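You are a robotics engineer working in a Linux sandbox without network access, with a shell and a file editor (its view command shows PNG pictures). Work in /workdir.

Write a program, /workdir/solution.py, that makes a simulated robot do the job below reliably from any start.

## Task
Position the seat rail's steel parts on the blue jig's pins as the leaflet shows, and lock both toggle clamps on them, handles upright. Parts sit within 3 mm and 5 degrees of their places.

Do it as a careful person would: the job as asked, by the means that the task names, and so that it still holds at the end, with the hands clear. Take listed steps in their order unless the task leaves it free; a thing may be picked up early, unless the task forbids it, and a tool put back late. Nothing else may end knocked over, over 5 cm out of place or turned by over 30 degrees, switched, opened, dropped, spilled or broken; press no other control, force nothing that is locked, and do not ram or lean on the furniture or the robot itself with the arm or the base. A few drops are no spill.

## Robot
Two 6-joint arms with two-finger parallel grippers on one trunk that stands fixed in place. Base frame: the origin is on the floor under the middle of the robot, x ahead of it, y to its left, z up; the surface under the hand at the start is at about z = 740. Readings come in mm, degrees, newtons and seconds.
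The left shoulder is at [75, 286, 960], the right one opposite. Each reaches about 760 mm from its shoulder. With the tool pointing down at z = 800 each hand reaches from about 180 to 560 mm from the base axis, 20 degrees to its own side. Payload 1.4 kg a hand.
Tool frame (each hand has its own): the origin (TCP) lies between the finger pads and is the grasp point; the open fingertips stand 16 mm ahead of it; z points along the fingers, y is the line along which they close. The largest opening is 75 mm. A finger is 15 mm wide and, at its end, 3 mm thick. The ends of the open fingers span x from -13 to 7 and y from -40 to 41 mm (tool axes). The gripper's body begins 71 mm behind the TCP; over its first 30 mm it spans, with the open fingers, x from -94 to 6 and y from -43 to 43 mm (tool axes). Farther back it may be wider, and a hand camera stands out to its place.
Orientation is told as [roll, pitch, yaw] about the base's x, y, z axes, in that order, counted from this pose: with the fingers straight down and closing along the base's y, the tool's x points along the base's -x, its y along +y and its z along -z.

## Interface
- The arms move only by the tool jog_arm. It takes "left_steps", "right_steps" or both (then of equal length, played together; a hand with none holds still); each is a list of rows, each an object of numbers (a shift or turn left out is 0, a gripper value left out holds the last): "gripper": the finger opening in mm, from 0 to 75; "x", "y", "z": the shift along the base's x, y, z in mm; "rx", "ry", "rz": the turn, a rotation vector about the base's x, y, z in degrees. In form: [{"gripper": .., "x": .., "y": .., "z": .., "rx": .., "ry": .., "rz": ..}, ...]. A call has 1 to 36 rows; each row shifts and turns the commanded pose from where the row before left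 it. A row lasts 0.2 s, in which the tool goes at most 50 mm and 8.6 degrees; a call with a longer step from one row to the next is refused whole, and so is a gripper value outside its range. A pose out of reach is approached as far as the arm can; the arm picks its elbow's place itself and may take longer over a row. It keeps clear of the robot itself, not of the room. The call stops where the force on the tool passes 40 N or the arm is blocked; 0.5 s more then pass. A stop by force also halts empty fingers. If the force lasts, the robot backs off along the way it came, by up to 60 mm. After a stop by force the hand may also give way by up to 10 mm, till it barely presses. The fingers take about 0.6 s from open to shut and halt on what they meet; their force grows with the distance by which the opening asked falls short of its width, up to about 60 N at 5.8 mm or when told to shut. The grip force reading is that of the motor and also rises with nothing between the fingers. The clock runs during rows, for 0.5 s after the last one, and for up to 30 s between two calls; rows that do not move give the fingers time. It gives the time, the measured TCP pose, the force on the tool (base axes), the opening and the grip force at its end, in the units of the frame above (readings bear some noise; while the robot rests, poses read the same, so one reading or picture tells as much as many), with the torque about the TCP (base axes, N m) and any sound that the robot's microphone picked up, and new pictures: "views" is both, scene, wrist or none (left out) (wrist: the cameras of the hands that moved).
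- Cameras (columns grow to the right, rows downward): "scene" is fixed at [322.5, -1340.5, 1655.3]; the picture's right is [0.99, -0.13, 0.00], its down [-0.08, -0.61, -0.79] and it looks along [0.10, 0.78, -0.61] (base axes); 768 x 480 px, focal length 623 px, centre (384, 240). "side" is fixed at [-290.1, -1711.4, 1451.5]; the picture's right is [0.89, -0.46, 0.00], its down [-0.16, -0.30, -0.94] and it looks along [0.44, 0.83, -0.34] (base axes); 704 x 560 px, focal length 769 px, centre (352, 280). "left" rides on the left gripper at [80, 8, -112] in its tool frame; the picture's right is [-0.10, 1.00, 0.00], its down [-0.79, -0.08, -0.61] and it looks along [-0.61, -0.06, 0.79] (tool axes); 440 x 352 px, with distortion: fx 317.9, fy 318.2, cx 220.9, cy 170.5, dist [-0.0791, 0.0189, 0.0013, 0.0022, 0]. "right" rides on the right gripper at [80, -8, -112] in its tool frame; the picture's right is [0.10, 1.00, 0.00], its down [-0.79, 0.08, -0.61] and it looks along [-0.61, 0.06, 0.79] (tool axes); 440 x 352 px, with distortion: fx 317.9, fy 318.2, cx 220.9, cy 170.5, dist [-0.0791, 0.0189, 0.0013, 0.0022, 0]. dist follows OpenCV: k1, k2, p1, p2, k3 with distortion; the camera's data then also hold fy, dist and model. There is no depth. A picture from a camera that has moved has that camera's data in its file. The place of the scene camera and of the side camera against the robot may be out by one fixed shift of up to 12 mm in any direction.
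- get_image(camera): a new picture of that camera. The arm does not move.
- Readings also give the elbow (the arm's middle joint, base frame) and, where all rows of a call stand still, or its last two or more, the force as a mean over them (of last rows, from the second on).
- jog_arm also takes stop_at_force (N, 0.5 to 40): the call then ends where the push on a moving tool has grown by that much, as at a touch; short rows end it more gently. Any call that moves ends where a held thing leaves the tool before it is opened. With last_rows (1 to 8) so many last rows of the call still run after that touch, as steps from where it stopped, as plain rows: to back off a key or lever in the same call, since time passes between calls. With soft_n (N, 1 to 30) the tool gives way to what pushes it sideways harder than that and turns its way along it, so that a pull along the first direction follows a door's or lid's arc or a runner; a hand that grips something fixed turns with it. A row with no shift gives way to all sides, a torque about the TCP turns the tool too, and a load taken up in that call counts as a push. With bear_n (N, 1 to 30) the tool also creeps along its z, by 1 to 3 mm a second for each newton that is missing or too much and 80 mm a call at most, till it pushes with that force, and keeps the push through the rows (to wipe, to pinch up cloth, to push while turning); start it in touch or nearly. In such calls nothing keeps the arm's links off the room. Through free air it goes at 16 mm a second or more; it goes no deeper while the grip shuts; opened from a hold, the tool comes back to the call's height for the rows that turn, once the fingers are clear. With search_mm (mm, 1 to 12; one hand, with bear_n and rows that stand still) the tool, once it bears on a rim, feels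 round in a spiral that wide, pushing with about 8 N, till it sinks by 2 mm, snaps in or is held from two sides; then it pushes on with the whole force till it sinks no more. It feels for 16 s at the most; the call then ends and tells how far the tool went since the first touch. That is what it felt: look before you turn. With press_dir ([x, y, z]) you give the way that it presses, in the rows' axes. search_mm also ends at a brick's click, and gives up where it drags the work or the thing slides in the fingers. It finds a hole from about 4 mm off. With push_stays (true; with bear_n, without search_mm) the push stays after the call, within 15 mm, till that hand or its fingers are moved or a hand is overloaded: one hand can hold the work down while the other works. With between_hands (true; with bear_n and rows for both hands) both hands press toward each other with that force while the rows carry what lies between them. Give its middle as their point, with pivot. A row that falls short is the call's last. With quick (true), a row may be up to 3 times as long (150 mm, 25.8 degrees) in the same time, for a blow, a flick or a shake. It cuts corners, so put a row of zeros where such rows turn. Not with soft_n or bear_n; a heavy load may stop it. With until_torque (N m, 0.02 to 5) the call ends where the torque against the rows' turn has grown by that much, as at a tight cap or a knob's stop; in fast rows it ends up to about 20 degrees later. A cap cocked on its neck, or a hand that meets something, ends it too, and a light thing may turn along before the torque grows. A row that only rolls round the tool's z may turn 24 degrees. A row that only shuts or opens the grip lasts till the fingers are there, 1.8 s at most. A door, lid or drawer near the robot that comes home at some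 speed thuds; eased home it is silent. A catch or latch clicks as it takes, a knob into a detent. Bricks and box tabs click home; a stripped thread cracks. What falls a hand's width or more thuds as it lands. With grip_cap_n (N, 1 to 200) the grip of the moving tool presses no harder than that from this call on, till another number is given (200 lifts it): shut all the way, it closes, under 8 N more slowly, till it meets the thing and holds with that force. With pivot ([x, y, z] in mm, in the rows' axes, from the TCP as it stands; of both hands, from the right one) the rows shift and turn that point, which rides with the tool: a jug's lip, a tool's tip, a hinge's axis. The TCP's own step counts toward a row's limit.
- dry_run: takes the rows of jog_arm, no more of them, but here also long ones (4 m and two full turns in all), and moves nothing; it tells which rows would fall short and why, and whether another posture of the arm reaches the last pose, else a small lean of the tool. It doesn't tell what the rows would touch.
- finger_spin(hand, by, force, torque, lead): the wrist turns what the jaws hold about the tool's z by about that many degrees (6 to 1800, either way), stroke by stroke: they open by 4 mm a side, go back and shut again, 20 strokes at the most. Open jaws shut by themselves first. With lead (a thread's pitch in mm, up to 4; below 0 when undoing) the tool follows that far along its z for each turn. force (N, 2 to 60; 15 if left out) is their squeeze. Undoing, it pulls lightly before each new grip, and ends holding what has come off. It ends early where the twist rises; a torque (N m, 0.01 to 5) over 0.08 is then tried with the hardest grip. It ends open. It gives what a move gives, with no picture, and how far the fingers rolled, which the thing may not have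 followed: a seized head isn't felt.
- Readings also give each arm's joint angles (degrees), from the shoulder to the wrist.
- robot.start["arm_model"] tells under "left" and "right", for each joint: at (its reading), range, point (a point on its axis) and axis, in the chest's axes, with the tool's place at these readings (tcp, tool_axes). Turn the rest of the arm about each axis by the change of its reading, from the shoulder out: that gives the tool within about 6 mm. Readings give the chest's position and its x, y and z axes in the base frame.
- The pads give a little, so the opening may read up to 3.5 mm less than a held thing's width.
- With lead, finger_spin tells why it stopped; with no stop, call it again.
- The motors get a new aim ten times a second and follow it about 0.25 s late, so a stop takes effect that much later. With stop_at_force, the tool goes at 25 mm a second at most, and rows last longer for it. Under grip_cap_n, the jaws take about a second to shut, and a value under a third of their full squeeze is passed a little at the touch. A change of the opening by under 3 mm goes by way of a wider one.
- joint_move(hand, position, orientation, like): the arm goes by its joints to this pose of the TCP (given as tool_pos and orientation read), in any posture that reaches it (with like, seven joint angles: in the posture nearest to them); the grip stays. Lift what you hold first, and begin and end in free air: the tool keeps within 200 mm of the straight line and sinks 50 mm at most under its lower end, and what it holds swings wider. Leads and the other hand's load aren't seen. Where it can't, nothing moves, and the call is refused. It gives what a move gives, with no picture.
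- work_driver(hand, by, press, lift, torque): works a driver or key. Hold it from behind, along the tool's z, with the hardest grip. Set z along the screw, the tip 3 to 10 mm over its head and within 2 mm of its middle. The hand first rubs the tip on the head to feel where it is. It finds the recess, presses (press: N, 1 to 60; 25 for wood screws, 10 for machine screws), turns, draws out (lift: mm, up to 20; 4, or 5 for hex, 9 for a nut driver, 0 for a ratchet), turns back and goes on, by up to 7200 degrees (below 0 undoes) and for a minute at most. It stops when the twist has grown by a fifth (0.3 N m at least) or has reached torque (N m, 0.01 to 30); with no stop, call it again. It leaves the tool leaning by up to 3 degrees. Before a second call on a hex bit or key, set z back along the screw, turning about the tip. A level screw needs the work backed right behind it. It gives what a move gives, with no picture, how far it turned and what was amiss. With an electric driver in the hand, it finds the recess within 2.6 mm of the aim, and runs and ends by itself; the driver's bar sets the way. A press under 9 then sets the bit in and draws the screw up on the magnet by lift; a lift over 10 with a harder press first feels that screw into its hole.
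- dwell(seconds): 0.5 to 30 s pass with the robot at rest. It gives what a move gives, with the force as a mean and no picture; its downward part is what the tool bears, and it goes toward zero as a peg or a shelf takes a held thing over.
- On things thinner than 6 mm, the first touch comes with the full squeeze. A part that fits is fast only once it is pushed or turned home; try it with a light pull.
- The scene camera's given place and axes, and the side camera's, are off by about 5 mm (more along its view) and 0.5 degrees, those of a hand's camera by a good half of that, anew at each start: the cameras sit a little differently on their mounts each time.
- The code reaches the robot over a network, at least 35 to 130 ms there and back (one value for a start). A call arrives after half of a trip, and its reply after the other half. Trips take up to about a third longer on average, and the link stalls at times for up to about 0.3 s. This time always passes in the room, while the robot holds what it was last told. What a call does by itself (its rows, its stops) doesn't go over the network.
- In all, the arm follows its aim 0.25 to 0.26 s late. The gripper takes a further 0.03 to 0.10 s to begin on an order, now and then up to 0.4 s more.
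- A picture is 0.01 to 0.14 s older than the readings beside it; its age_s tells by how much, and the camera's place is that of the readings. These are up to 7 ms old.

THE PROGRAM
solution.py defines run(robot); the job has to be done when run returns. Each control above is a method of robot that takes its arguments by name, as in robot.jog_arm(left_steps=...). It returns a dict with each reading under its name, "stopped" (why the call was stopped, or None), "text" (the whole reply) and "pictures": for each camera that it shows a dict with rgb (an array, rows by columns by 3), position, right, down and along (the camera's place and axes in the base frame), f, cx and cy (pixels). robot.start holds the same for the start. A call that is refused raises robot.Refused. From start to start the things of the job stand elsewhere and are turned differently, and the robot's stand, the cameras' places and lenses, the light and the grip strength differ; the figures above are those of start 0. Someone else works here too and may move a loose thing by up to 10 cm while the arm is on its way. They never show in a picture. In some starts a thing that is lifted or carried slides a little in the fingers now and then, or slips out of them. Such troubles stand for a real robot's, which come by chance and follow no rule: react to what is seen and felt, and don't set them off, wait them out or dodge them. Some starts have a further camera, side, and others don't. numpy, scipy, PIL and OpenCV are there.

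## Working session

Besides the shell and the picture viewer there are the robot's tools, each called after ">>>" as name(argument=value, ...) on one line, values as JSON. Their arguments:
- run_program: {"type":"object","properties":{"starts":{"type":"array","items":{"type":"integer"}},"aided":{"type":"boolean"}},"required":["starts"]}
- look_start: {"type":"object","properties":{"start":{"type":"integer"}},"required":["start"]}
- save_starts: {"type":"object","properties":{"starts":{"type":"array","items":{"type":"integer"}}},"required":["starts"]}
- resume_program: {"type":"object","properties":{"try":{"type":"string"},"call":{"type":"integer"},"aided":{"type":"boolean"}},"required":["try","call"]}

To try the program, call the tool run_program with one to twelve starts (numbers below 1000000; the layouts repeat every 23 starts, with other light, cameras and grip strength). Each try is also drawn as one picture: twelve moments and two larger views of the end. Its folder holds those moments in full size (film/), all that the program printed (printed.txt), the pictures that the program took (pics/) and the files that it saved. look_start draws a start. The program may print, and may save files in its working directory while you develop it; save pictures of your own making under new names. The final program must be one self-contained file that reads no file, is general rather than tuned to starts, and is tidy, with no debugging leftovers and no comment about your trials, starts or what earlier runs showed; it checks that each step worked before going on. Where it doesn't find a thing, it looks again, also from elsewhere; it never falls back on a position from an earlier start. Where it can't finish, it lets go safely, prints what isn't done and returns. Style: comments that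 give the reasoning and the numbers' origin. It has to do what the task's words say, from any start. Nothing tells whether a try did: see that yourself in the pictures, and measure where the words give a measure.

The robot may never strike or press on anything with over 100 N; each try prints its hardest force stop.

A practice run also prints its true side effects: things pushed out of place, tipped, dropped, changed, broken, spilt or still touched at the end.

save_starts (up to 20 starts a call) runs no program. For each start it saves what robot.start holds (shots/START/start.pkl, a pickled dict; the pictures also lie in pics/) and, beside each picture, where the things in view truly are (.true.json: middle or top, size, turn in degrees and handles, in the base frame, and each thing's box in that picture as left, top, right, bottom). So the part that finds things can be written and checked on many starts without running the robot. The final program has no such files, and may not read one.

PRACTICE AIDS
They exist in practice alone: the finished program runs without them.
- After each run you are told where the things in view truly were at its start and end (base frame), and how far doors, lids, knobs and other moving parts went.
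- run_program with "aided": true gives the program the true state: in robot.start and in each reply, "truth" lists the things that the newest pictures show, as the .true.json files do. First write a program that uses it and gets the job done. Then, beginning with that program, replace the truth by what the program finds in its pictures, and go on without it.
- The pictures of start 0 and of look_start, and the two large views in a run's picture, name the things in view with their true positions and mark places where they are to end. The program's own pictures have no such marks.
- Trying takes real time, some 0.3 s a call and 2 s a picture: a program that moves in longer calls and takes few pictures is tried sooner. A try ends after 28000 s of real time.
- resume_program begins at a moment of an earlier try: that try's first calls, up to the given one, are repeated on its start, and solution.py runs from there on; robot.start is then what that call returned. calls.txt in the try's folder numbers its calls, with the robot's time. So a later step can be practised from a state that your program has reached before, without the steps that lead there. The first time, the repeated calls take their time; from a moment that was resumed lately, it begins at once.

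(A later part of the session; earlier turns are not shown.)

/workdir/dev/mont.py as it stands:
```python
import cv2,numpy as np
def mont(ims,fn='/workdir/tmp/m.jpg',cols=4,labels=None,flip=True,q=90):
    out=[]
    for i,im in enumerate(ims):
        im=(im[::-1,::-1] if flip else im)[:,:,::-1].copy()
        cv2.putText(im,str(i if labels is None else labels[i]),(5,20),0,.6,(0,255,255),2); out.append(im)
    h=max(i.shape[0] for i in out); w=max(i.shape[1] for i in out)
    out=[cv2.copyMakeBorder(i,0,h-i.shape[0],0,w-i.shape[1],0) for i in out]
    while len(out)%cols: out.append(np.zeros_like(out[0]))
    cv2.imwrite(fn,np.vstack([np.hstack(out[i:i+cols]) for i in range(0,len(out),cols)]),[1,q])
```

```bash
cd /workdir && cat src/p3_kinds.py src/p4_vision.py
```

```text
class Kind:
    """What is known of one sort of thing, in its own frame: y along the rail, z up from the table.

    colour: which colour map marks it. symmetry: the turn that leaves it looking the same.
    pinches: where the fingertips can hold it, as (middle, closing axis, width).
    holes: where its holes are widest at the bottom; they have to meet the pins.
    """

    def __init__(self, name, solids, curves=(), colour="part", symmetry=360, pinches=(), holes=(), step=2.0):
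        self.name, self.colour, self.symmetry, self.pinches = name, colour, symmetry, pinches
        self.holes = np.array(holes, float)
        self.body = Body(solids)
        self.wire = Wire(self.body, curves, step)
        self.skin = self.body.skin(3 * step)


# All sizes below were measured by fitting these wire models to close pictures.
SHEET = 1.5  # thickness of the steel
BLOCK_TOP, LONG_TIP, SHORT_TIP = 33.6, 90.0, 57.8
PIN_PITCH = 45.0
LONG_PINS, SHORT_PINS = (-90.0, 0.0, 90.0), (-45.0, 45.0)
PIVOT_Y, PIVOT_Z, HANDLE_GRIP = 165.0, 108.0, 80.0  # a clamp's axle, and from it to the middle of its grip

JIG = Kind(
    "jig",
    [box(-61.3, 61.3, -204, 204, 0, 12.2)]
    + both_ends([box(-22.8, 22.8, y - 8.9, y + 8.9, 12.2, BLOCK_TOP) for y in (22, 67, 108)]
                + [box(-23.5, 23.5, 143.5, 191.6, 12.2, 74)])
    + [lathe(y, [(8.15, 12.2), (8.15, 29.2)]) for y in LONG_PINS + SHORT_PINS]
    + [lathe(y, [(4.7, 29.2), (4.7, 78), (1.5, LONG_TIP)]) for y in LONG_PINS]
    + [lathe(y, [(5.0, 29.2), (5.0, 47.8), (1.5, SHORT_TIP)]) for y in SHORT_PINS],
    [(np.array([[x, y, 12.4] for x, y in ((-58, -65.3), (-58, 65.3), (-44, 65.3), (-44, -65.3), (-58, -65.3))]),
      np.array([0, 0, 1.0]))]  # the label
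    + [rim((x, y, 13.2), 6.9) for x in (-48, 48) for y in (-191.2, 191.2)],  # the bolts
    colour="blue", step=4.0)

CHANNEL = Kind(
    "channel",
    [box(-25.4, 25.4, -120, 120, 0, SHEET)]
    + both_sides([box(25.4 - SHEET, 25.4, -120, 120, SHEET, 26 - SHEET), box(25.4 - SHEET, 42, -120, 120, 26 - SHEET, 26)]),
    [rim((0, y, SHEET), r) for y, r in ((-90, 4.9), (-45, 6.7), (0, 6.7), (45, 6.7), (90, 4.9))],
    symmetry=180, holes=[(0, -90, 0), (0, 90, 0)], step=3.0,
    # Too wide for the jaws: one finger goes inside a wall and the other on that wall's flange.
    pinches=[((33, y, 8), 0, 18) for y in (-14, 0, 14)])

PANEL = Kind(
    "panel",
    [box(-23.1, 23.1, -120, 120, 16 - SHEET, 16)]
    + both_sides([box(23.1 - SHEET, 23.1, -120, 120, SHEET, 16 - SHEET), box(23.1 - SHEET, 42, -120, 120, 0, SHEET)]),
    [rim((0, y, 16), r) for y, r in ((-90, 4.9), (-45, 13.5), (0, 6.4), (45, 13.5), (90, 4.9))],
    symmetry=180, holes=[(0, -90, 16 - SHEET), (0, 90, 16 - SHEET)], step=3.0,
    pinches=[((0, 0, 4.5), 0, 46.2)])

BULKHEAD = Kind(
    "bulkhead",
    [box(-24.5, 24.5, -16, 19.3, 0, SHEET), ear(19.3, 20.9, 24.5, 0, 22.5, 4.7)],
    [rim((0, 0, SHEET), 5.5), rim((0, 19.3, 13), 4.8, (0, -1, 0)), rim((0, 20.9, 13), 4.8, (0, 1, 0))],
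    colour="dark", holes=[(0, 0, 0)], pinches=[((x, 20.1, 8), 1, 1.6) for x in (-4, 0, 4)])

NUT = Kind(
    "nut", [lathe(0, [(11, 0), (11, 10)], sides=6)], [rim((0, 0, 10), 5.5)],
    symmetry=60, holes=[(0, 0, 0)], pinches=[((0, 0, 2.5), 1, 19)], step=1.5)

SEAT = Kind(
    "seat bracket",
    [box(-26, 26, -20, 29.6, 13.5 - SHEET, 13.5), ear(-21.5, -20, 16.4, 11.3, 39, 5.7)]
    + both_sides([box(26 - SHEET, 26, -20, 29.6, 0, 13.5 - SHEET)]),
    [rim((0, 0, 13.5), 4.8), rim((0, -21.5, 28), 5.5, (0, -1, 0)), rim((0, -20, 28), 5.5, (0, 1, 0))],
    holes=[(0, 0, 13.5 - SHEET)], pinches=[((0, -20.75, 19), 1, SHEET)])

BELT = Kind(
    "belt bracket",
    [box(-26, 26, -15, 15, 13.5 - SHEET, 13.5)] + both_ends([ear(15, 16.5, 13.5, 11.3, 35, 6)])
    + both_sides([box(26 - SHEET, 26, -15, 15, 0, 13.5 - SHEET)]),
    [rim((0, 0, 13.5), 4.8)] + [rim((0, s * y, 25), 4.6, (0, s * n, 0)) for s in (-1, 1) for y, n in ((15, -1), (16.5, 1))],
    colour="yellow", symmetry=180, holes=[(0, 0, 13.5 - SHEET)], pinches=[((0, 0, 16), 1, 33)])

# An A3 board that leans back from its foot line.
LEAFLET = Kind("leaflet", [np.array([[x + d, y, z] for x, z in ((0, 0), (134, 265)) for d in (0, 3) for y in (-210, 210)], float)],
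               colour="white", step=10.0)

# The leaflet's order, and each part's places as (pin, height, turn): bulkheads with their
# walls outward, seat brackets with their lugs toward the middle.
HAT_TOP = BLOCK_TOP + 26 + 16
STEPS = [
    (CHANNEL, [(0, BLOCK_TOP, 0)]),
    (BULKHEAD, [(45, BLOCK_TOP + SHEET, 0), (-45, BLOCK_TOP + SHEET, 180)]),
    (NUT, [(45, BLOCK_TOP + 2 * SHEET, 0), (-45, BLOCK_TOP + 2 * SHEET, 0)]),
    (PANEL, [(0, BLOCK_TOP + 26, 0)]),
    (SEAT, [(90, HAT_TOP - SEAT.holes[0, 2], 0), (-90, HAT_TOP - SEAT.holes[0, 2], 180)]),
    (BELT, [(0, HAT_TOP - BELT.holes[0, 2], 0)]),
]

# A toggle clamp at the jig's +y end. Its arm and handle turn together about the axle.
CLAMP_FOOT = Body([slab(12, [(148, 74), (191, 74), (156, 117), (180, 117)])])
CLAMP_ARM = Body([box(-7, 7, -7, 15, 0, 68), box(-9, 9, -34, -7, 47, 67), slab(11, [(0, -8), (0, 30), (55, -6), (55, 10)])])
CLAMP_GRIP = Body([box(-11, 11, 55, 103, -6, 11)])
SHELF = Body([box(-80, 160, -455, 455, 825, 895)])  # the robot's own, under its shoulders

# The gripper in the tool frame. A finger is a wedge: (z, back, front, thickness) from the tip up.
FINGER_LEVELS = [(16.2, -7.7, 6.7, 2.4), (-10, -32, 6, 7.5), (-48, -68, 5, 25), (-60, -76, 4.6, 26.5)]
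FINGER = [np.array([[x, y, z] for z, back, front, thick in pair for x in (back, front) for y in (0, thick)])
          for pair in zip(FINGER_LEVELS, FINGER_LEVELS[1:])]
FINGERTIP = np.array([-0.5, 0.0, 16.2])
PALM = box(-94, 6, -43, 43, -101, -60)
# Balls (x, y, z, radius) round the motor, the camera and its stalk.
HAND_BALLS = np.array([[-44, 0, -130, 42], [-44, 0, -166, 48], [88, 0, -124, 34], [50, 0, -125, 15], [15, 0, -125, 15]], float)
FINGER_SKIN = np.vstack([Body(FINGER[:1]).skin(5), Body(FINGER[1:2]).skin(8), Body(FINGER[2:]).skin(20)])
PALM_SKIN = Body([PALM]).skin(22)


def camera_mount(hand):
    """The hand camera in the tool frame, from the robot's data sheet."""
    s = SIDE[hand]
    U, _, Vt = np.linalg.svd(np.c_[[0.1 * s, 1, 0], [-0.79, 0.08 * s, -0.61], [-0.61, 0.06 * s, 0.79]])
    return pose(U @ Vt, (80, -8 * s, -112))


MOUNT = {hand: camera_mount(hand) for hand in HANDS}


def finger_pair(points, gap):
    out = points + (0, gap / 2, 0)
    return [out, out * (1, -1, 1)]


def hand_balls(gap):
    """The hand as balls (x, y, z, radius) for the clearance tests."""
    points = np.vstack(finger_pair(FINGER_SKIN, gap) + [PALM_SKIN])
    return np.vstack([np.c_[points, np.zeros(len(points))], HAND_BALLS])


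# ---------------------------------------------------------------------------- vision

class View:
    """One picture: its lens, its edges and colours, and a mask of what the robot hides."""

    def __init__(self, camera, picture):
        self.camera, self.rgb = camera, picture["rgb"]
        self.focal = np.array([picture["f"], picture.get("fy", picture["f"])])
        self.centre = np.array([picture["cx"], picture["cy"]])
        self.dist = np.array(picture.get("dist", np.zeros(5)), float)
        self.size = np.array(self.rgb.shape[1::-1])
        self.mask = np.zeros(self.rgb.shape[:2], np.uint8)
        # In logarithms, brightness, greenness and redness don't depend on exposure or colour cast.
        smooth = cv2.GaussianBlur(self.rgb.astype(np.float32), (0, 0), 0.6)
        r, g, b = cv2.split(np.log(smooth + 3 + 0.2 * float(np.median(smooth))))
        self.tones = cv2.merge([(r + g + b) / 3, 2 * g - r - b, 1.2 * (r - b)])
        self.edge_maps = {}

    def project(self, points):
        """Pixels for points in the camera's frame."""
        x = points[..., :2] / np.maximum(points[..., 2:], 5.0)
        r2 = np.minimum((x * x).sum(-1, keepdims=True), 2.0)
        k1, k2, p1, p2, _ = self.dist
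        skew = np.array([p2, p1])
        return (x * (1 + k1 * r2 + k2 * r2 * r2 + 2 * (x @ skew)[..., None]) + skew * r2) * self.focal + self.centre

    def rays(self, pixels):
        K = np.array([[self.focal[0], 0, self.centre[0]], [0, self.focal[1], self.centre[1]], [0, 0, 1]])
        x = cv2.undistortPoints(np.array(pixels, float).reshape(-1, 1, 2), K, self.dist).reshape(-1, 2)
        return np.c_[x, np.ones(len(x))]

    def sample(self, image, pixels):
        """An image's values at pixels; 0 outside it."""
        x, y = (np.clip(pixels[..., i] + 1.5, 0, self.size[i] + 1).astype(int) for i in (0, 1))
        return np.pad(image, 1)[y, x]

    def shows(self, points):
        """Whether points in the camera's frame fall on the free part of the picture."""
        return (self.sample(self.mask == 0, self.project(points))) & (points[..., 2] > 20)

    def outline(self, body, T, margin):
        """The pixels that a body at T covers, widened by a margin."""
        image = np.zeros_like(self.mask)
        for V in body.solids:
            V = carry(T, V)
            # Points between the corners cut the solid off in front of the lens and follow its distortion.
            V = np.vstack([V + (np.roll(V, k, 0) - V) * t for k in (1, 2, 4) for t in np.linspace(0, 1, 9)])
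            pixels = np.clip(self.project(V[V[:, 2] > 20]), -5000, 5000)
            if len(pixels) > 2:
                cv2.fillConvexPoly(image, cv2.convexHull(np.rint(pixels).astype(np.int32)), 1)
        return cv2.dilate(image, np.ones((2 * margin + 1,) * 2, np.uint8))

    def edge_support(self, pixels, normals, blur):
        """How much of an edge across each normal lies near each pixel, less what is usual around it."""
        if blur not in self.edge_maps:
            gx, gy = (cv2.Sobel(self.tones, cv2.CV_32F, *order) / 8 for order in ((1, 0), (0, 1)))
            xx, xy, yy = (gx * gx).sum(2), (gx * gy).sum(2), (gy * gy).sum(2)
            steep = [np.sqrt(np.abs(math.cos(a) ** 2 * xx + math.sin(2 * a) * xy + math.sin(a) ** 2 * yy))
                     for a in np.arange(12) * np.pi / 12]
            maps = []
            for k in range(12):
                edge = np.maximum(steep[k] - 1.5 * steep[k - 6] - 0.005, 0) * (self.mask == 0)
                edge = cv2.GaussianBlur(edge / (edge + 0.04), (0, 0), blur)
                maps.append(np.pad((edge - 0.7 * cv2.blur(edge, (21, 21))) * (self.mask == 0), 1))
            self.edge_maps[blur] = np.array(maps)
        k = np.rint(np.arctan2(normals[..., 1], normals[..., 0]) * 12 / np.pi).astype(int) % 12
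        x, y = (np.clip(pixels[..., i] + 1.5, 0, self.size[i] + 1).astype(int) for i in (0, 1))
        return self.edge_maps[blur][k, y, x]

    def nearest_edges(self, pixels, normals, reach):
        """The distance along each normal to the best edge within reach, and its clearness (0 to 1)."""
        steps = np.arange(-reach - 1, reach + 1.1, 0.5)
        line = pixels[:, None] + steps[:, None] * normals[:, None]
        beside = normals[:, None, ::-1] * (1.2, -1.2)
        tones = sum(cv2.remap(self.tones, (line + s * beside).astype(np.float32), None, cv2.INTER_CUBIC,
                              borderMode=cv2.BORDER_REPLICATE) for s in (-1, 0, 1))
        slope = np.linalg.norm(tones[:, 2:] - tones[:, :-2], axis=2) / 3 * self.sample(self.mask == 0, line[:, 1:-1])
        before, at, after, steps = slope[:, :-2], slope[:, 1:-1], slope[:, 2:], steps[2:-2]
        peak = (at >= before) & (at > after) & (before > 0) & (after > 0) & (at > 0.012)
        merit = peak * at / (at + 0.06) * np.exp(-0.5 * (steps / (0.8 * reach)) ** 2)
        best = np.arange(len(merit)), merit.argmax(1)
        before, at, after = before[best], at[best], after[best]
        offset = steps[best[1]] + 0.25 * (before - after) / np.minimum(before - 2 * at + after, -1e-6)
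        return offset * peak[best], at ** 2 / (at ** 2 + 0.04 ** 2) * peak[best]


class Trace:
    """The samples of a thing's wire that a view shows when the thing is at T in the camera's frame."""

    def __init__(self, view, kind, T, blockers=()):
        wire, points = kind.wire, carry(T, kind.wire.points)
        to_eye = unit(inv(T)[:3, 3] - wire.points)
        a, b = (to_eye * wire.n1).sum(1), (to_eye * wire.n2).sum(1)
        k = np.flatnonzero(np.where(wire.sort == Wire.ROUND, a * b < 0, np.maximum(a, b) > 0.03) & view.shows(points))
        span = wire.span[k] * np.linalg.norm(view.project(points[k] + wire.ways[k] @ T[:3, :3].T) - view.project(points[k]), axis=1)
        thin = max(1, int(2.5 / span.mean())) if len(k) else 1
        k, span = k[::thin], span[::thin] * thin
        for body, S in [(kind.body, T), *blockers]:
            if len(k):
                clear = ~body.hides(inv(S)[:3, 3], carry(inv(S), points[k]))
                k, span = k[clear], span[clear]
        self.view, self.points, self.ways = view, wire.points[k], wire.ways[k]
        # An outline or a hole counts fully for each 4 pixels; a fold is rounded and often faint.
        self.weight = np.minimum(span / 4, 1) * np.where((a * b < 0)[k] | (wire.sort[k] == Wire.DRAWN), 1.0, 0.35)

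    def at(self, T):
        """Pixels, edge normals, and how the pixels move with a twist of the thing."""
        P = carry(T, self.points)
        pixels = self.view.project(P)
        normals = unit(self.view.project(P + 0.1 * self.ways @ T[:3, :3].T) - pixels)[:, ::-1] * (-1, 1)
        G = np.concatenate([np.broadcast_to(np.eye(2), (len(P), 2, 2)), -P[:, :2, None] / P[:, 2:, None]], axis=2)
        G = (G * self.view.focal[:, None] / P[:, 2:, None]) @ T[:3, :3]
        return pixels, normals, np.concatenate([G, np.radians(np.cross(self.points[:, None], G))], axis=2)


class Fit:
    """A wire drawn onto the picture's edges, from a start pose and against a prior (pose, covariance)."""

    def __init__(self, view, kind, start, prior, covariance, blockers=()):
        self.pose, self.score, self.quality, self.surprise = start, 0.0, 0.0, 0.0
        stiffness = np.linalg.inv(covariance)
        for reaches in ((4, 3, 3), (2, 2, 1.5)):
            trace = Trace(view, kind, self.pose, blockers)
            if trace.weight.sum() < 4:
                return
            for reach in reaches:
                pixels, normals, motion = trace.at(self.pose)
                offset, clearness = view.nearest_edges(pixels, normals, reach)
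                J = np.einsum("ni,nij->nj", normals, motion)
                # An edge is placed to half a pixel; ones far off the wire belong to something else.
                weight = trace.weight * clearness / (1 + (offset / (0.3 * reach)) ** 2) ** 2 / 0.5 ** 2
                self.information = J.T @ (J * weight[:, None])
                pull = J.T @ (weight * offset) - stiffness @ untwist(inv(prior) @ self.pose)
                self.pose = self.pose @ twist(np.linalg.solve(self.information + stiffness, pull))
        self.error = untwist(inv(prior) @ self.pose)
        self.surprise = self.error @ stiffness @ self.error
        self.score = trace.weight @ (clearness * np.exp(-0.5 * (offset / 0.7) ** 2))
        self.quality = self.score / trace.weight.sum()


def match(view, kind, T, covariance, blockers=()):
    """The best fit of a thing within the uncertainty of its pose T in the camera; None if it is out of view."""
    trace = Trace(view, kind, T, blockers)
    if trace.weight.sum() < 6:
        return None
    few = slice(None, None, len(trace.weight) // 250 + 1)
    pixels, normals, motion, weight = (v[few] for v in (*trace.at(T), trace.weight))
    # Search along the independent ways in which the uncertainty moves the wire in the picture.
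    root = np.linalg.cholesky(covariance)
    squares, ways = np.linalg.eigh(np.einsum("nij,nik->jk", motion @ root, motion @ root) / len(pixels))
    spread, ways = np.sqrt(np.maximum(squares, 1e-9)), root @ ways
    moves = (motion @ ways).reshape(-1, 6).T.astype(np.float32)
    tries = RANDOM.normal(0, 1.2, (int(np.clip(6 * np.prod(np.maximum(2 * spread, 1)), 40, 6000)), 6)) * (spread > 0.7)
    tries[0] = 0
    for blur, stride in ((2.0, 3.0), (2.0, 2.0), (1.0, 1.2), (1.0, 0.7)):
        moved = pixels.astype(np.float32) + (tries.astype(np.float32) @ moves).reshape(len(tries), -1, 2)
        merit = view.edge_support(moved, normals, blur) @ weight / weight.sum() - 0.002 * (tries ** 2).sum(1)
        leaders = []
        for z in tries[np.argsort(-merit)[:300]]:
            if len(leaders) < 10 and all(np.linalg.norm((z - other) * spread) > 3 for other in leaders):
                leaders.append(z)
        tries = np.repeat(leaders, 40, axis=0) + RANDOM.normal(0, 1, (40 * len(leaders), 6)) * np.minimum(stride / spread, 0.5)
        tries[::40] = leaders
    starts = [T @ twist(ways @ z) for z in leaders[:2]] + ([T] if spread.max() < 6 else [])
    return max((Fit(view, kind, start, T, covariance, blockers) for start in starts), key=lambda fit: fit.score - 0.3 * fit.surprise)


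class Fingers:
    """The outlines of the fingers that the hand camera sees, as a thing to be fitted."""

    body = Body([box(0, 1, 0, 1, -300, -299)])  # the outlines are never hidden

    def __init__(self, hand, gap):
        tip = [(6.7, 2.4, 15), (6.4, 4.25, 6), (6.2, 6.0, -3), (6.0, 7.55, -10)]
        curves = []
        for side, flank, far in ((-1, (12.0, 17.3, 21.85), (-49.7, 2.2, -30)), (1, (12.25, 17.7, 22.15), (-51.8, 3.1, -30))):
            lines = [tip + [(6.26 + 0.028 * z, y, z) for y, z in zip(flank, (-20, -32, -42))],
                     [(6.7, 0.8, 16.2), (6.7, 1.8, 16.2)], [(-7.75, -0.44, 15), far]]
            if side < 0:  # this finger carries the rack
                lines += [[(7, -8, -61.75), (7, -27, -61.75)], [(7, -32.5, -61), (7, -32.5, -69)]]
            else:
                lines += [[(-1, 23.5, -60.3), (-25, 23.5, -60.3)]]
            curves += [((np.array(line) + (0, gap / 2, 0)) * (1, side * SIDE[hand], 1), np.array([1.0, 0, 0])) for line in lines]
        self.wire = Wire(self.body, curves, 1.2)
```

```bash
cd /workdir && cat src/p5_belief.py src/p6_arm.py dev/env.py
```

```text
# ---------------------------------------------------------------------------- belief

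class Thing:
    """A thing of the job. Its pose is that of its parent (the room, a hand or the jig), then
    its pivot, then an uncertain twist, then the rest."""

    def __init__(self, kind):
        self.kind, self.parent, self.pivot, self.rest = kind, None, None, np.eye(4)


class Belief:
    """A Kalman filter over the errors of the arms and cameras and the poses of the things."""

    # An arm's errors: the zeros of its joints, their yield to gravity, and a twist each at the
    # shoulder and the tool. Usual values (for the right arm) and spreads are from calibrating
    # both arms on the jig; the spreads have room to spare.
    ARM_USUAL = np.r_[[0.0] * 6, 0.4, 0.15, 0.6, -0.55, 0, -0.3, -3.4, -0.12, -1.14, 0, 0.5, 0.5, -2.3, 0.14, -0.25, 0.3]
    ARM_SPREAD = np.r_[1, 1, 1, 3, 3, 3, [0.3] * 4, 10, 4, 3, 0.25, 0.25, 0.05, [1.0] * 3, [0.2] * 3]
    BACKLASH = 0.08  # of joint 1, which no weight holds to one side
    # What this model leaves; it is a new error after some 25 degrees of travel.
    DRIFT, DRIFT_TRAVEL = np.array([0.6, 0.6, 0.6, 0.15, 0.15, 0.15]), 25.0
    HAND_CAMERA = np.array([2.5, 2.5, 3.0, 0.3, 0.3, 0.3])
    ROOM_CAMERA = np.array([9.0, 9.0, 10.0, 0.5, 0.5, 0.5])

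    def __init__(self, joints):
        self.x, self.P, self.slots = np.zeros(0), np.zeros((0, 0)), {}
        self.q, self.mounts, self.play = dict(joints), dict(MOUNT), dict.fromkeys(HANDS, 0.0)
        for hand in HANDS:
            self.renew((hand, "arm"), self.ARM_SPREAD)
            self.renew((hand, "drift"), self.DRIFT)
            self.renew((hand, "camera"), self.HAND_CAMERA)

    def renew(self, key, sigmas):
        """Forget all about one block of unknowns."""
        if key not in self.slots:
            self.slots[key] = np.arange(len(sigmas)) + len(self.x)
            self.x, self.P = np.pad(self.x, (0, len(sigmas))), np.pad(self.P, (0, len(sigmas)))
        k = self.slots[key]
        self.x[k], self.P[k], self.P[:, k] = 0, 0, 0
        self.P[k, k] = np.square(sigmas)

    def loosen(self, key, sigmas):
        self.P[self.slots[key], self.slots[key]] += np.square(sigmas)

    def put(self, thing, T, sigmas, parent=None, pivot=None):
        """Begin anew with a thing at T in its parent's frame."""
        thing.parent, thing.pivot = parent, T if pivot is None else pivot
        thing.rest = inv(thing.pivot) @ T
        self.renew(thing, sigmas)

    def add_camera(self, camera, picture):
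        U, _, Vt = np.linalg.svd(np.c_[picture["right"], picture["down"], picture["along"]])
        self.mounts[camera] = pose(U @ Vt, picture["position"])
        self.renew((camera, "camera"), self.ROOM_CAMERA)

    def moved(self, hand, q):
        k, kept = self.slots[hand, "drift"], math.exp(-np.linalg.norm(q - self.q[hand]) / self.DRIFT_TRAVEL)
        self.play[hand] = np.clip(self.play[hand] + q[0] - self.q[hand][0], -self.BACKLASH, self.BACKLASH)
        self.q[hand] = q
        self.x[k] *= kept
        self.P[k] *= kept
        self.P[:, k] *= kept
        self.loosen((hand, "drift"), self.DRIFT * math.sqrt(1 - kept ** 2))

    def tool(self, hand, q=None):
        """Where the fingers truly are when the motors read q."""
        q, e = self.q[hand] if q is None else q, self.ARM_USUAL + self.x[self.slots[hand, "arm"]]
        upper, fore, wrist, tilt = np.sin(np.radians([q[1], q[1] + q[2] - FOREARM_BEND, q[1] + q[2] + q[3], q[4] - 90]))
        levers = np.array([upper + 0.6 * fore + 0.2 * wrist - 1.2, fore + 0.4 * wrist - 1, wrist - 0.2, tilt])  # of its weight
        true = q + e[:6] + np.concatenate([[-self.play[hand]], e[6:10] * levers, [0]])
        s = SIDE[hand]
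        mirror, shoulder = np.array([1, s, 1, s, 1, s]), shift(60, -300 * s, 960)
        return (shoulder @ twist(e[10:16] * mirror) @ inv(shoulder) @ forward(hand, true)
                @ twist(e[16:] * mirror + self.x[self.slots[hand, "drift"]]))

    def joints(self, hand, T):
        """What the motors have to read for the fingers to be at T truly."""
        wanted = inverse(hand, T)
        q = wanted - self.x[self.slots[hand, "arm"][:6]]
        for _ in range(2 if leeway(q) > -8 else 0):
            q = q + wanted - inverse(hand, self.tool(hand, q))
        return q

    def camera(self, name):
        mount = self.mounts[name] @ twist(self.x[self.slots[name, "camera"]])
        return self.tool(name) @ mount if name in HANDS else mount

    def place(self, thing):
        """The pose in the room of a thing, or of a hand by its name."""
        if thing is None or thing in HANDS:
            return np.eye(4) if thing is None else self.tool(thing)
        return self.place(thing.parent) @ thing.pivot @ twist(self.x[self.slots[thing]]) @ thing.rest

    def unknowns(self, thing):
        if thing is None or thing in HANDS:
            return [] if thing is None else [(thing, "arm"), (thing, "drift")]
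        return [thing] + self.unknowns(thing.parent)

    def seen_from(self, camera, thing):
        """A thing's pose in a camera's frame, and how it twists with each unknown."""
        ends = [set(self.unknowns(camera if camera in HANDS else None)), set(self.unknowns(thing))]
        T, J = inv(self.camera(camera)) @ self.place(thing), np.zeros((6, len(self.x)))
        for key in (ends[0] ^ ends[1]) | {(camera, "camera")}:
            for i in self.slots[key]:
                self.x[i] += 0.01
                J[:, i] = untwist(inv(self.camera(camera) @ T) @ self.place(thing)) / 0.01
                self.x[i] -= 0.01
        return T, J

    def observe(self, view, thing, kind, blockers=(), needed=0.45):
        """Look for a thing where it is believed to be, and learn from the fit if it is a good one."""
        T, J = self.seen_from(view.camera, thing)
        # A fit is never better than the wire model: 0.2 mm across the view, 0.3 % of the distance along it.
        sight = T[:3, :3].T @ carry(T, kind.wire.points.mean(0))
        floor = np.diag([0.2] * 3 + [0.1] * 3) ** 2
        floor[:3, :3] += np.outer(sight, sight) * 0.003 ** 2
        S = J @ self.P @ J.T + floor
        fit = match(view, kind, T, S, blockers)
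        if fit is not None:
            fit.good = fit.quality >= needed and fit.surprise < 40
        if fit is not None and fit.good:
            gain, error = self.P @ J.T @ np.linalg.inv(S), fit.error
            self.x += gain @ error
            if np.abs(error[3:]).max() > 1:  # so large a step isn't linear; make up for it
                aim = fit.pose @ twist(-floor @ np.linalg.solve(S, error))
                T, J = self.seen_from(view.camera, thing)
                S = J @ self.P @ J.T + floor
                gain = self.P @ J.T @ np.linalg.inv(S)
                self.x += gain @ untwist(inv(T) @ aim)
            self.P -= gain @ (S - np.linalg.inv(np.linalg.inv(S) + fit.information)) @ gain.T
            self.P = (self.P + self.P.T) / 2
        return fit

    def mask_hand(self, view, gap):
        """Learn the hand camera's place from the fingers, then mask them."""
        hand = view.camera
        self.observe(view, hand, Fingers(hand, gap))
        rack = box(-30, 8, -gap / 2 - 27, 33 - gap / 2, -70, -58) * (1, SIDE[hand], 1)
        gripper = Body([V for solid in FINGER for V in finger_pair(solid, gap)] + [rack, box(-94, 3, -60, 60, -101, -66)])
        view.mask, view.edge_maps = view.outline(gripper, inv(self.camera(hand)) @ self.tool(hand), 3), {}
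        view.mask[300:] = 1  # the gripper's body


# ---------------------------------------------------------------------------- motion

class Stopped(Exception):
    """A move was cut short by a force or a blocked arm."""


class Arm:
    """Drives one arm by its joints, in the angles that its motors read."""

    # A moving joint trails its command by this much (measured by creeping to and fro).
    FRICTION = np.array([0.33, 1.0, 0.7, 0.75, 0.65, 0.55])

    def __init__(self, robot, hand):
        self.robot, self.hand = robot, hand
        self.q = read_joints(robot.start, hand)
        self.aim = self.q.copy()  # the command, which the rows add to
        self.gap = robot.start[hand + "_finger_gap"]
        self.sag, self.friction = np.zeros(6), self.FRICTION.copy()
        self.on_move = lambda before: None

    def play(self, aims, gap=None, **options):
        """Send joint commands as rows, cut to the longest step that a row may take."""
        rows, q = [], self.aim
        for aim in aims:
            step = untwist(inv(forward(self.hand, q)) @ forward(self.hand, aim))
            pieces = int(max(np.linalg.norm(step[:3]) / 46, np.linalg.norm(step[3:]) / 8)) + 1
            poses = [forward(self.hand, q + (aim - q) * i / pieces) for i in range(pieces + 1)]
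            for A, B in zip(poses, poses[1:]):
                values = np.r_[B[:3, 3] - A[:3, 3], untwist(B @ inv(A))[3:]]
                rows.append(dict(zip(("x", "y", "z", "rx", "ry", "rz"), map(float, values))))
            q = aim
        if gap is not None:
            rows[0]["gripper"] = float(np.clip(gap, 0, 75))
        self.aim, before = q, self.q
        for first in range(0, len(rows), 36):
            reply = self.robot.jog_arm(**{self.hand + "_steps": rows[first:first + 36]}, **options)
            self.q, self.gap = read_joints(reply, self.hand), reply[self.hand + "_finger_gap"]
            if reply["stopped"] or "out of reach" in reply["text"]:
                self.aim = self.q.copy()  # the robot has dropped the rest of the command
                break
        self.on_move(before)
        if reply["stopped"]:
            raise Stopped(reply["stopped"])
        return reply

    def glide(self, path, speed=1.0, gap=None):
        """Go through joint waypoints, easing in and out of each leg and leading each joint by its friction."""
        aims, q = [], self.q
        for goal in path:
            poses = [forward(self.hand, q + (goal - q) * i / 4) for i in range(5)]
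            steps = np.array([untwist(inv(A) @ B) for A, B in zip(poses, poses[1:])])
            # Full speed is 36 mm or 6.5 degrees a row; faster, the soft arm swings past its goal.
            length = 4 * max(np.linalg.norm(steps[:, :3], axis=1).max() / 36, np.linalg.norm(steps[:, 3:], axis=1).max() / 6.5) / speed
            count = math.ceil(length + min(3.0, 2.5 * math.sqrt(length)))
            pace = np.minimum(np.minimum(np.arange(count), np.arange(count)[::-1]) + 1, 4)
            lead = self.sag + self.friction * np.clip((goal - q) / 0.3, -1, 1)
            leg = [q + (goal - q) * part + lead for part in np.cumsum(pace) / pace.sum()]
            if aims and len(aims) + len(leg) > 32:
                self.play(aims, gap)
                aims = []
            aims, q = aims + leg, goal
        self.play(aims + [aims[-1], aims[-1], q + self.sag], gap)

    def nudge(self, goal, learn=True):
        """A small move. The command goes past the goal by the friction and returns to it, so no force is left."""
        error = goal - self.q
        way = np.sign(error) * (np.abs(error) > 0.1)  # a smaller step would be lost in the joints' jitter
        rest = np.where(way, goal, self.q) + self.sag
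        self.play([rest + way * self.friction] * 2 + [rest])
        if learn:
            missed = np.clip(goal - self.q, -1.5, 1.5) * np.abs(way)
            self.sag += 0.4 * missed
            self.friction = np.clip(self.friction + 0.2 * missed * way, 0.6 * self.FRICTION, 2 * self.FRICTION)

    def grip(self, gap):
        self.play([self.aim] * 3, gap)


import sys,pickle,glob,time,os,json; sys.path.insert(0,'/workdir/dev')
for f in sorted(glob.glob('/workdir/src/p*.py')): exec(compile(open(f).read(),f,'exec'))
from mont import mont
np.set_printoptions(precision=2,suppress=True,linewidth=170)
def draw(view,items,k=2,gamma=0.7,crop=None,mask=False):
    im=(255*(view.rgb/255.)**gamma).astype(np.uint8)
    if mask: im[view.mask>0]//=2
    im=cv2.resize(im,None,fx=k,fy=k,interpolation=cv2.INTER_CUBIC); allp=[]
    for kind,T,*rest in items:
        tr=Trace(view,kind,T,rest[0] if rest else ())
        if not len(tr.points): continue
        uv=(tr.at(T)[0]+.5)*k-.5; allp.append(uv)
        for u in uv: cv2.circle(im,tuple(np.rint(u*16).astype(int)),10,rest[1] if len(rest)>1 else (255,0,0),-1,cv2.LINE_AA,4)
    if crop and allp:
        c=(allp[0].min(0)+allp[0].max(0))/2; x=int(np.clip(c[0]-crop/2,0,im.shape[1]-crop)); y=int(np.clip(c[1]-crop/2,0,im.shape[0]-crop)); im=im[y:y+crop,x:x+crop]
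    return im
KIND={'deep rail channel':CHANNEL,'shallow closing panel':PANEL,'dark bulkhead':BULKHEAD,'weld nut':NUT,'seat bracket':SEAT,'belt bracket':BELT}
LAY=pickle.load(open('/workdir/tmp/layouts.pkl','rb')); LAY[20]['jig']=(588,22,45)
K2={'channel':CHANNEL,'panel':PANEL,'bulkhead':BULKHEAD,'nut':NUT,'seat':SEAT,'belt':BELT}
def truths(s):
    out=[]
    for n,x,y,yaw in LAY[s%23]['parts']:
        if n in K2: k=K2[n]; out.append((k,lying(x,y,yaw-90)@shift(0,-k.body.middle[1],0)))
    return out
def calviews(s):
    for e in pickle.load(open(f'/workdir/tmp/cal{s}.pkl','rb')):
        v=View(e['hand'],e['pic']); v.mask=e['mask']; v.cam=e['cam']; v.e=e; v.s=s; yield v
```

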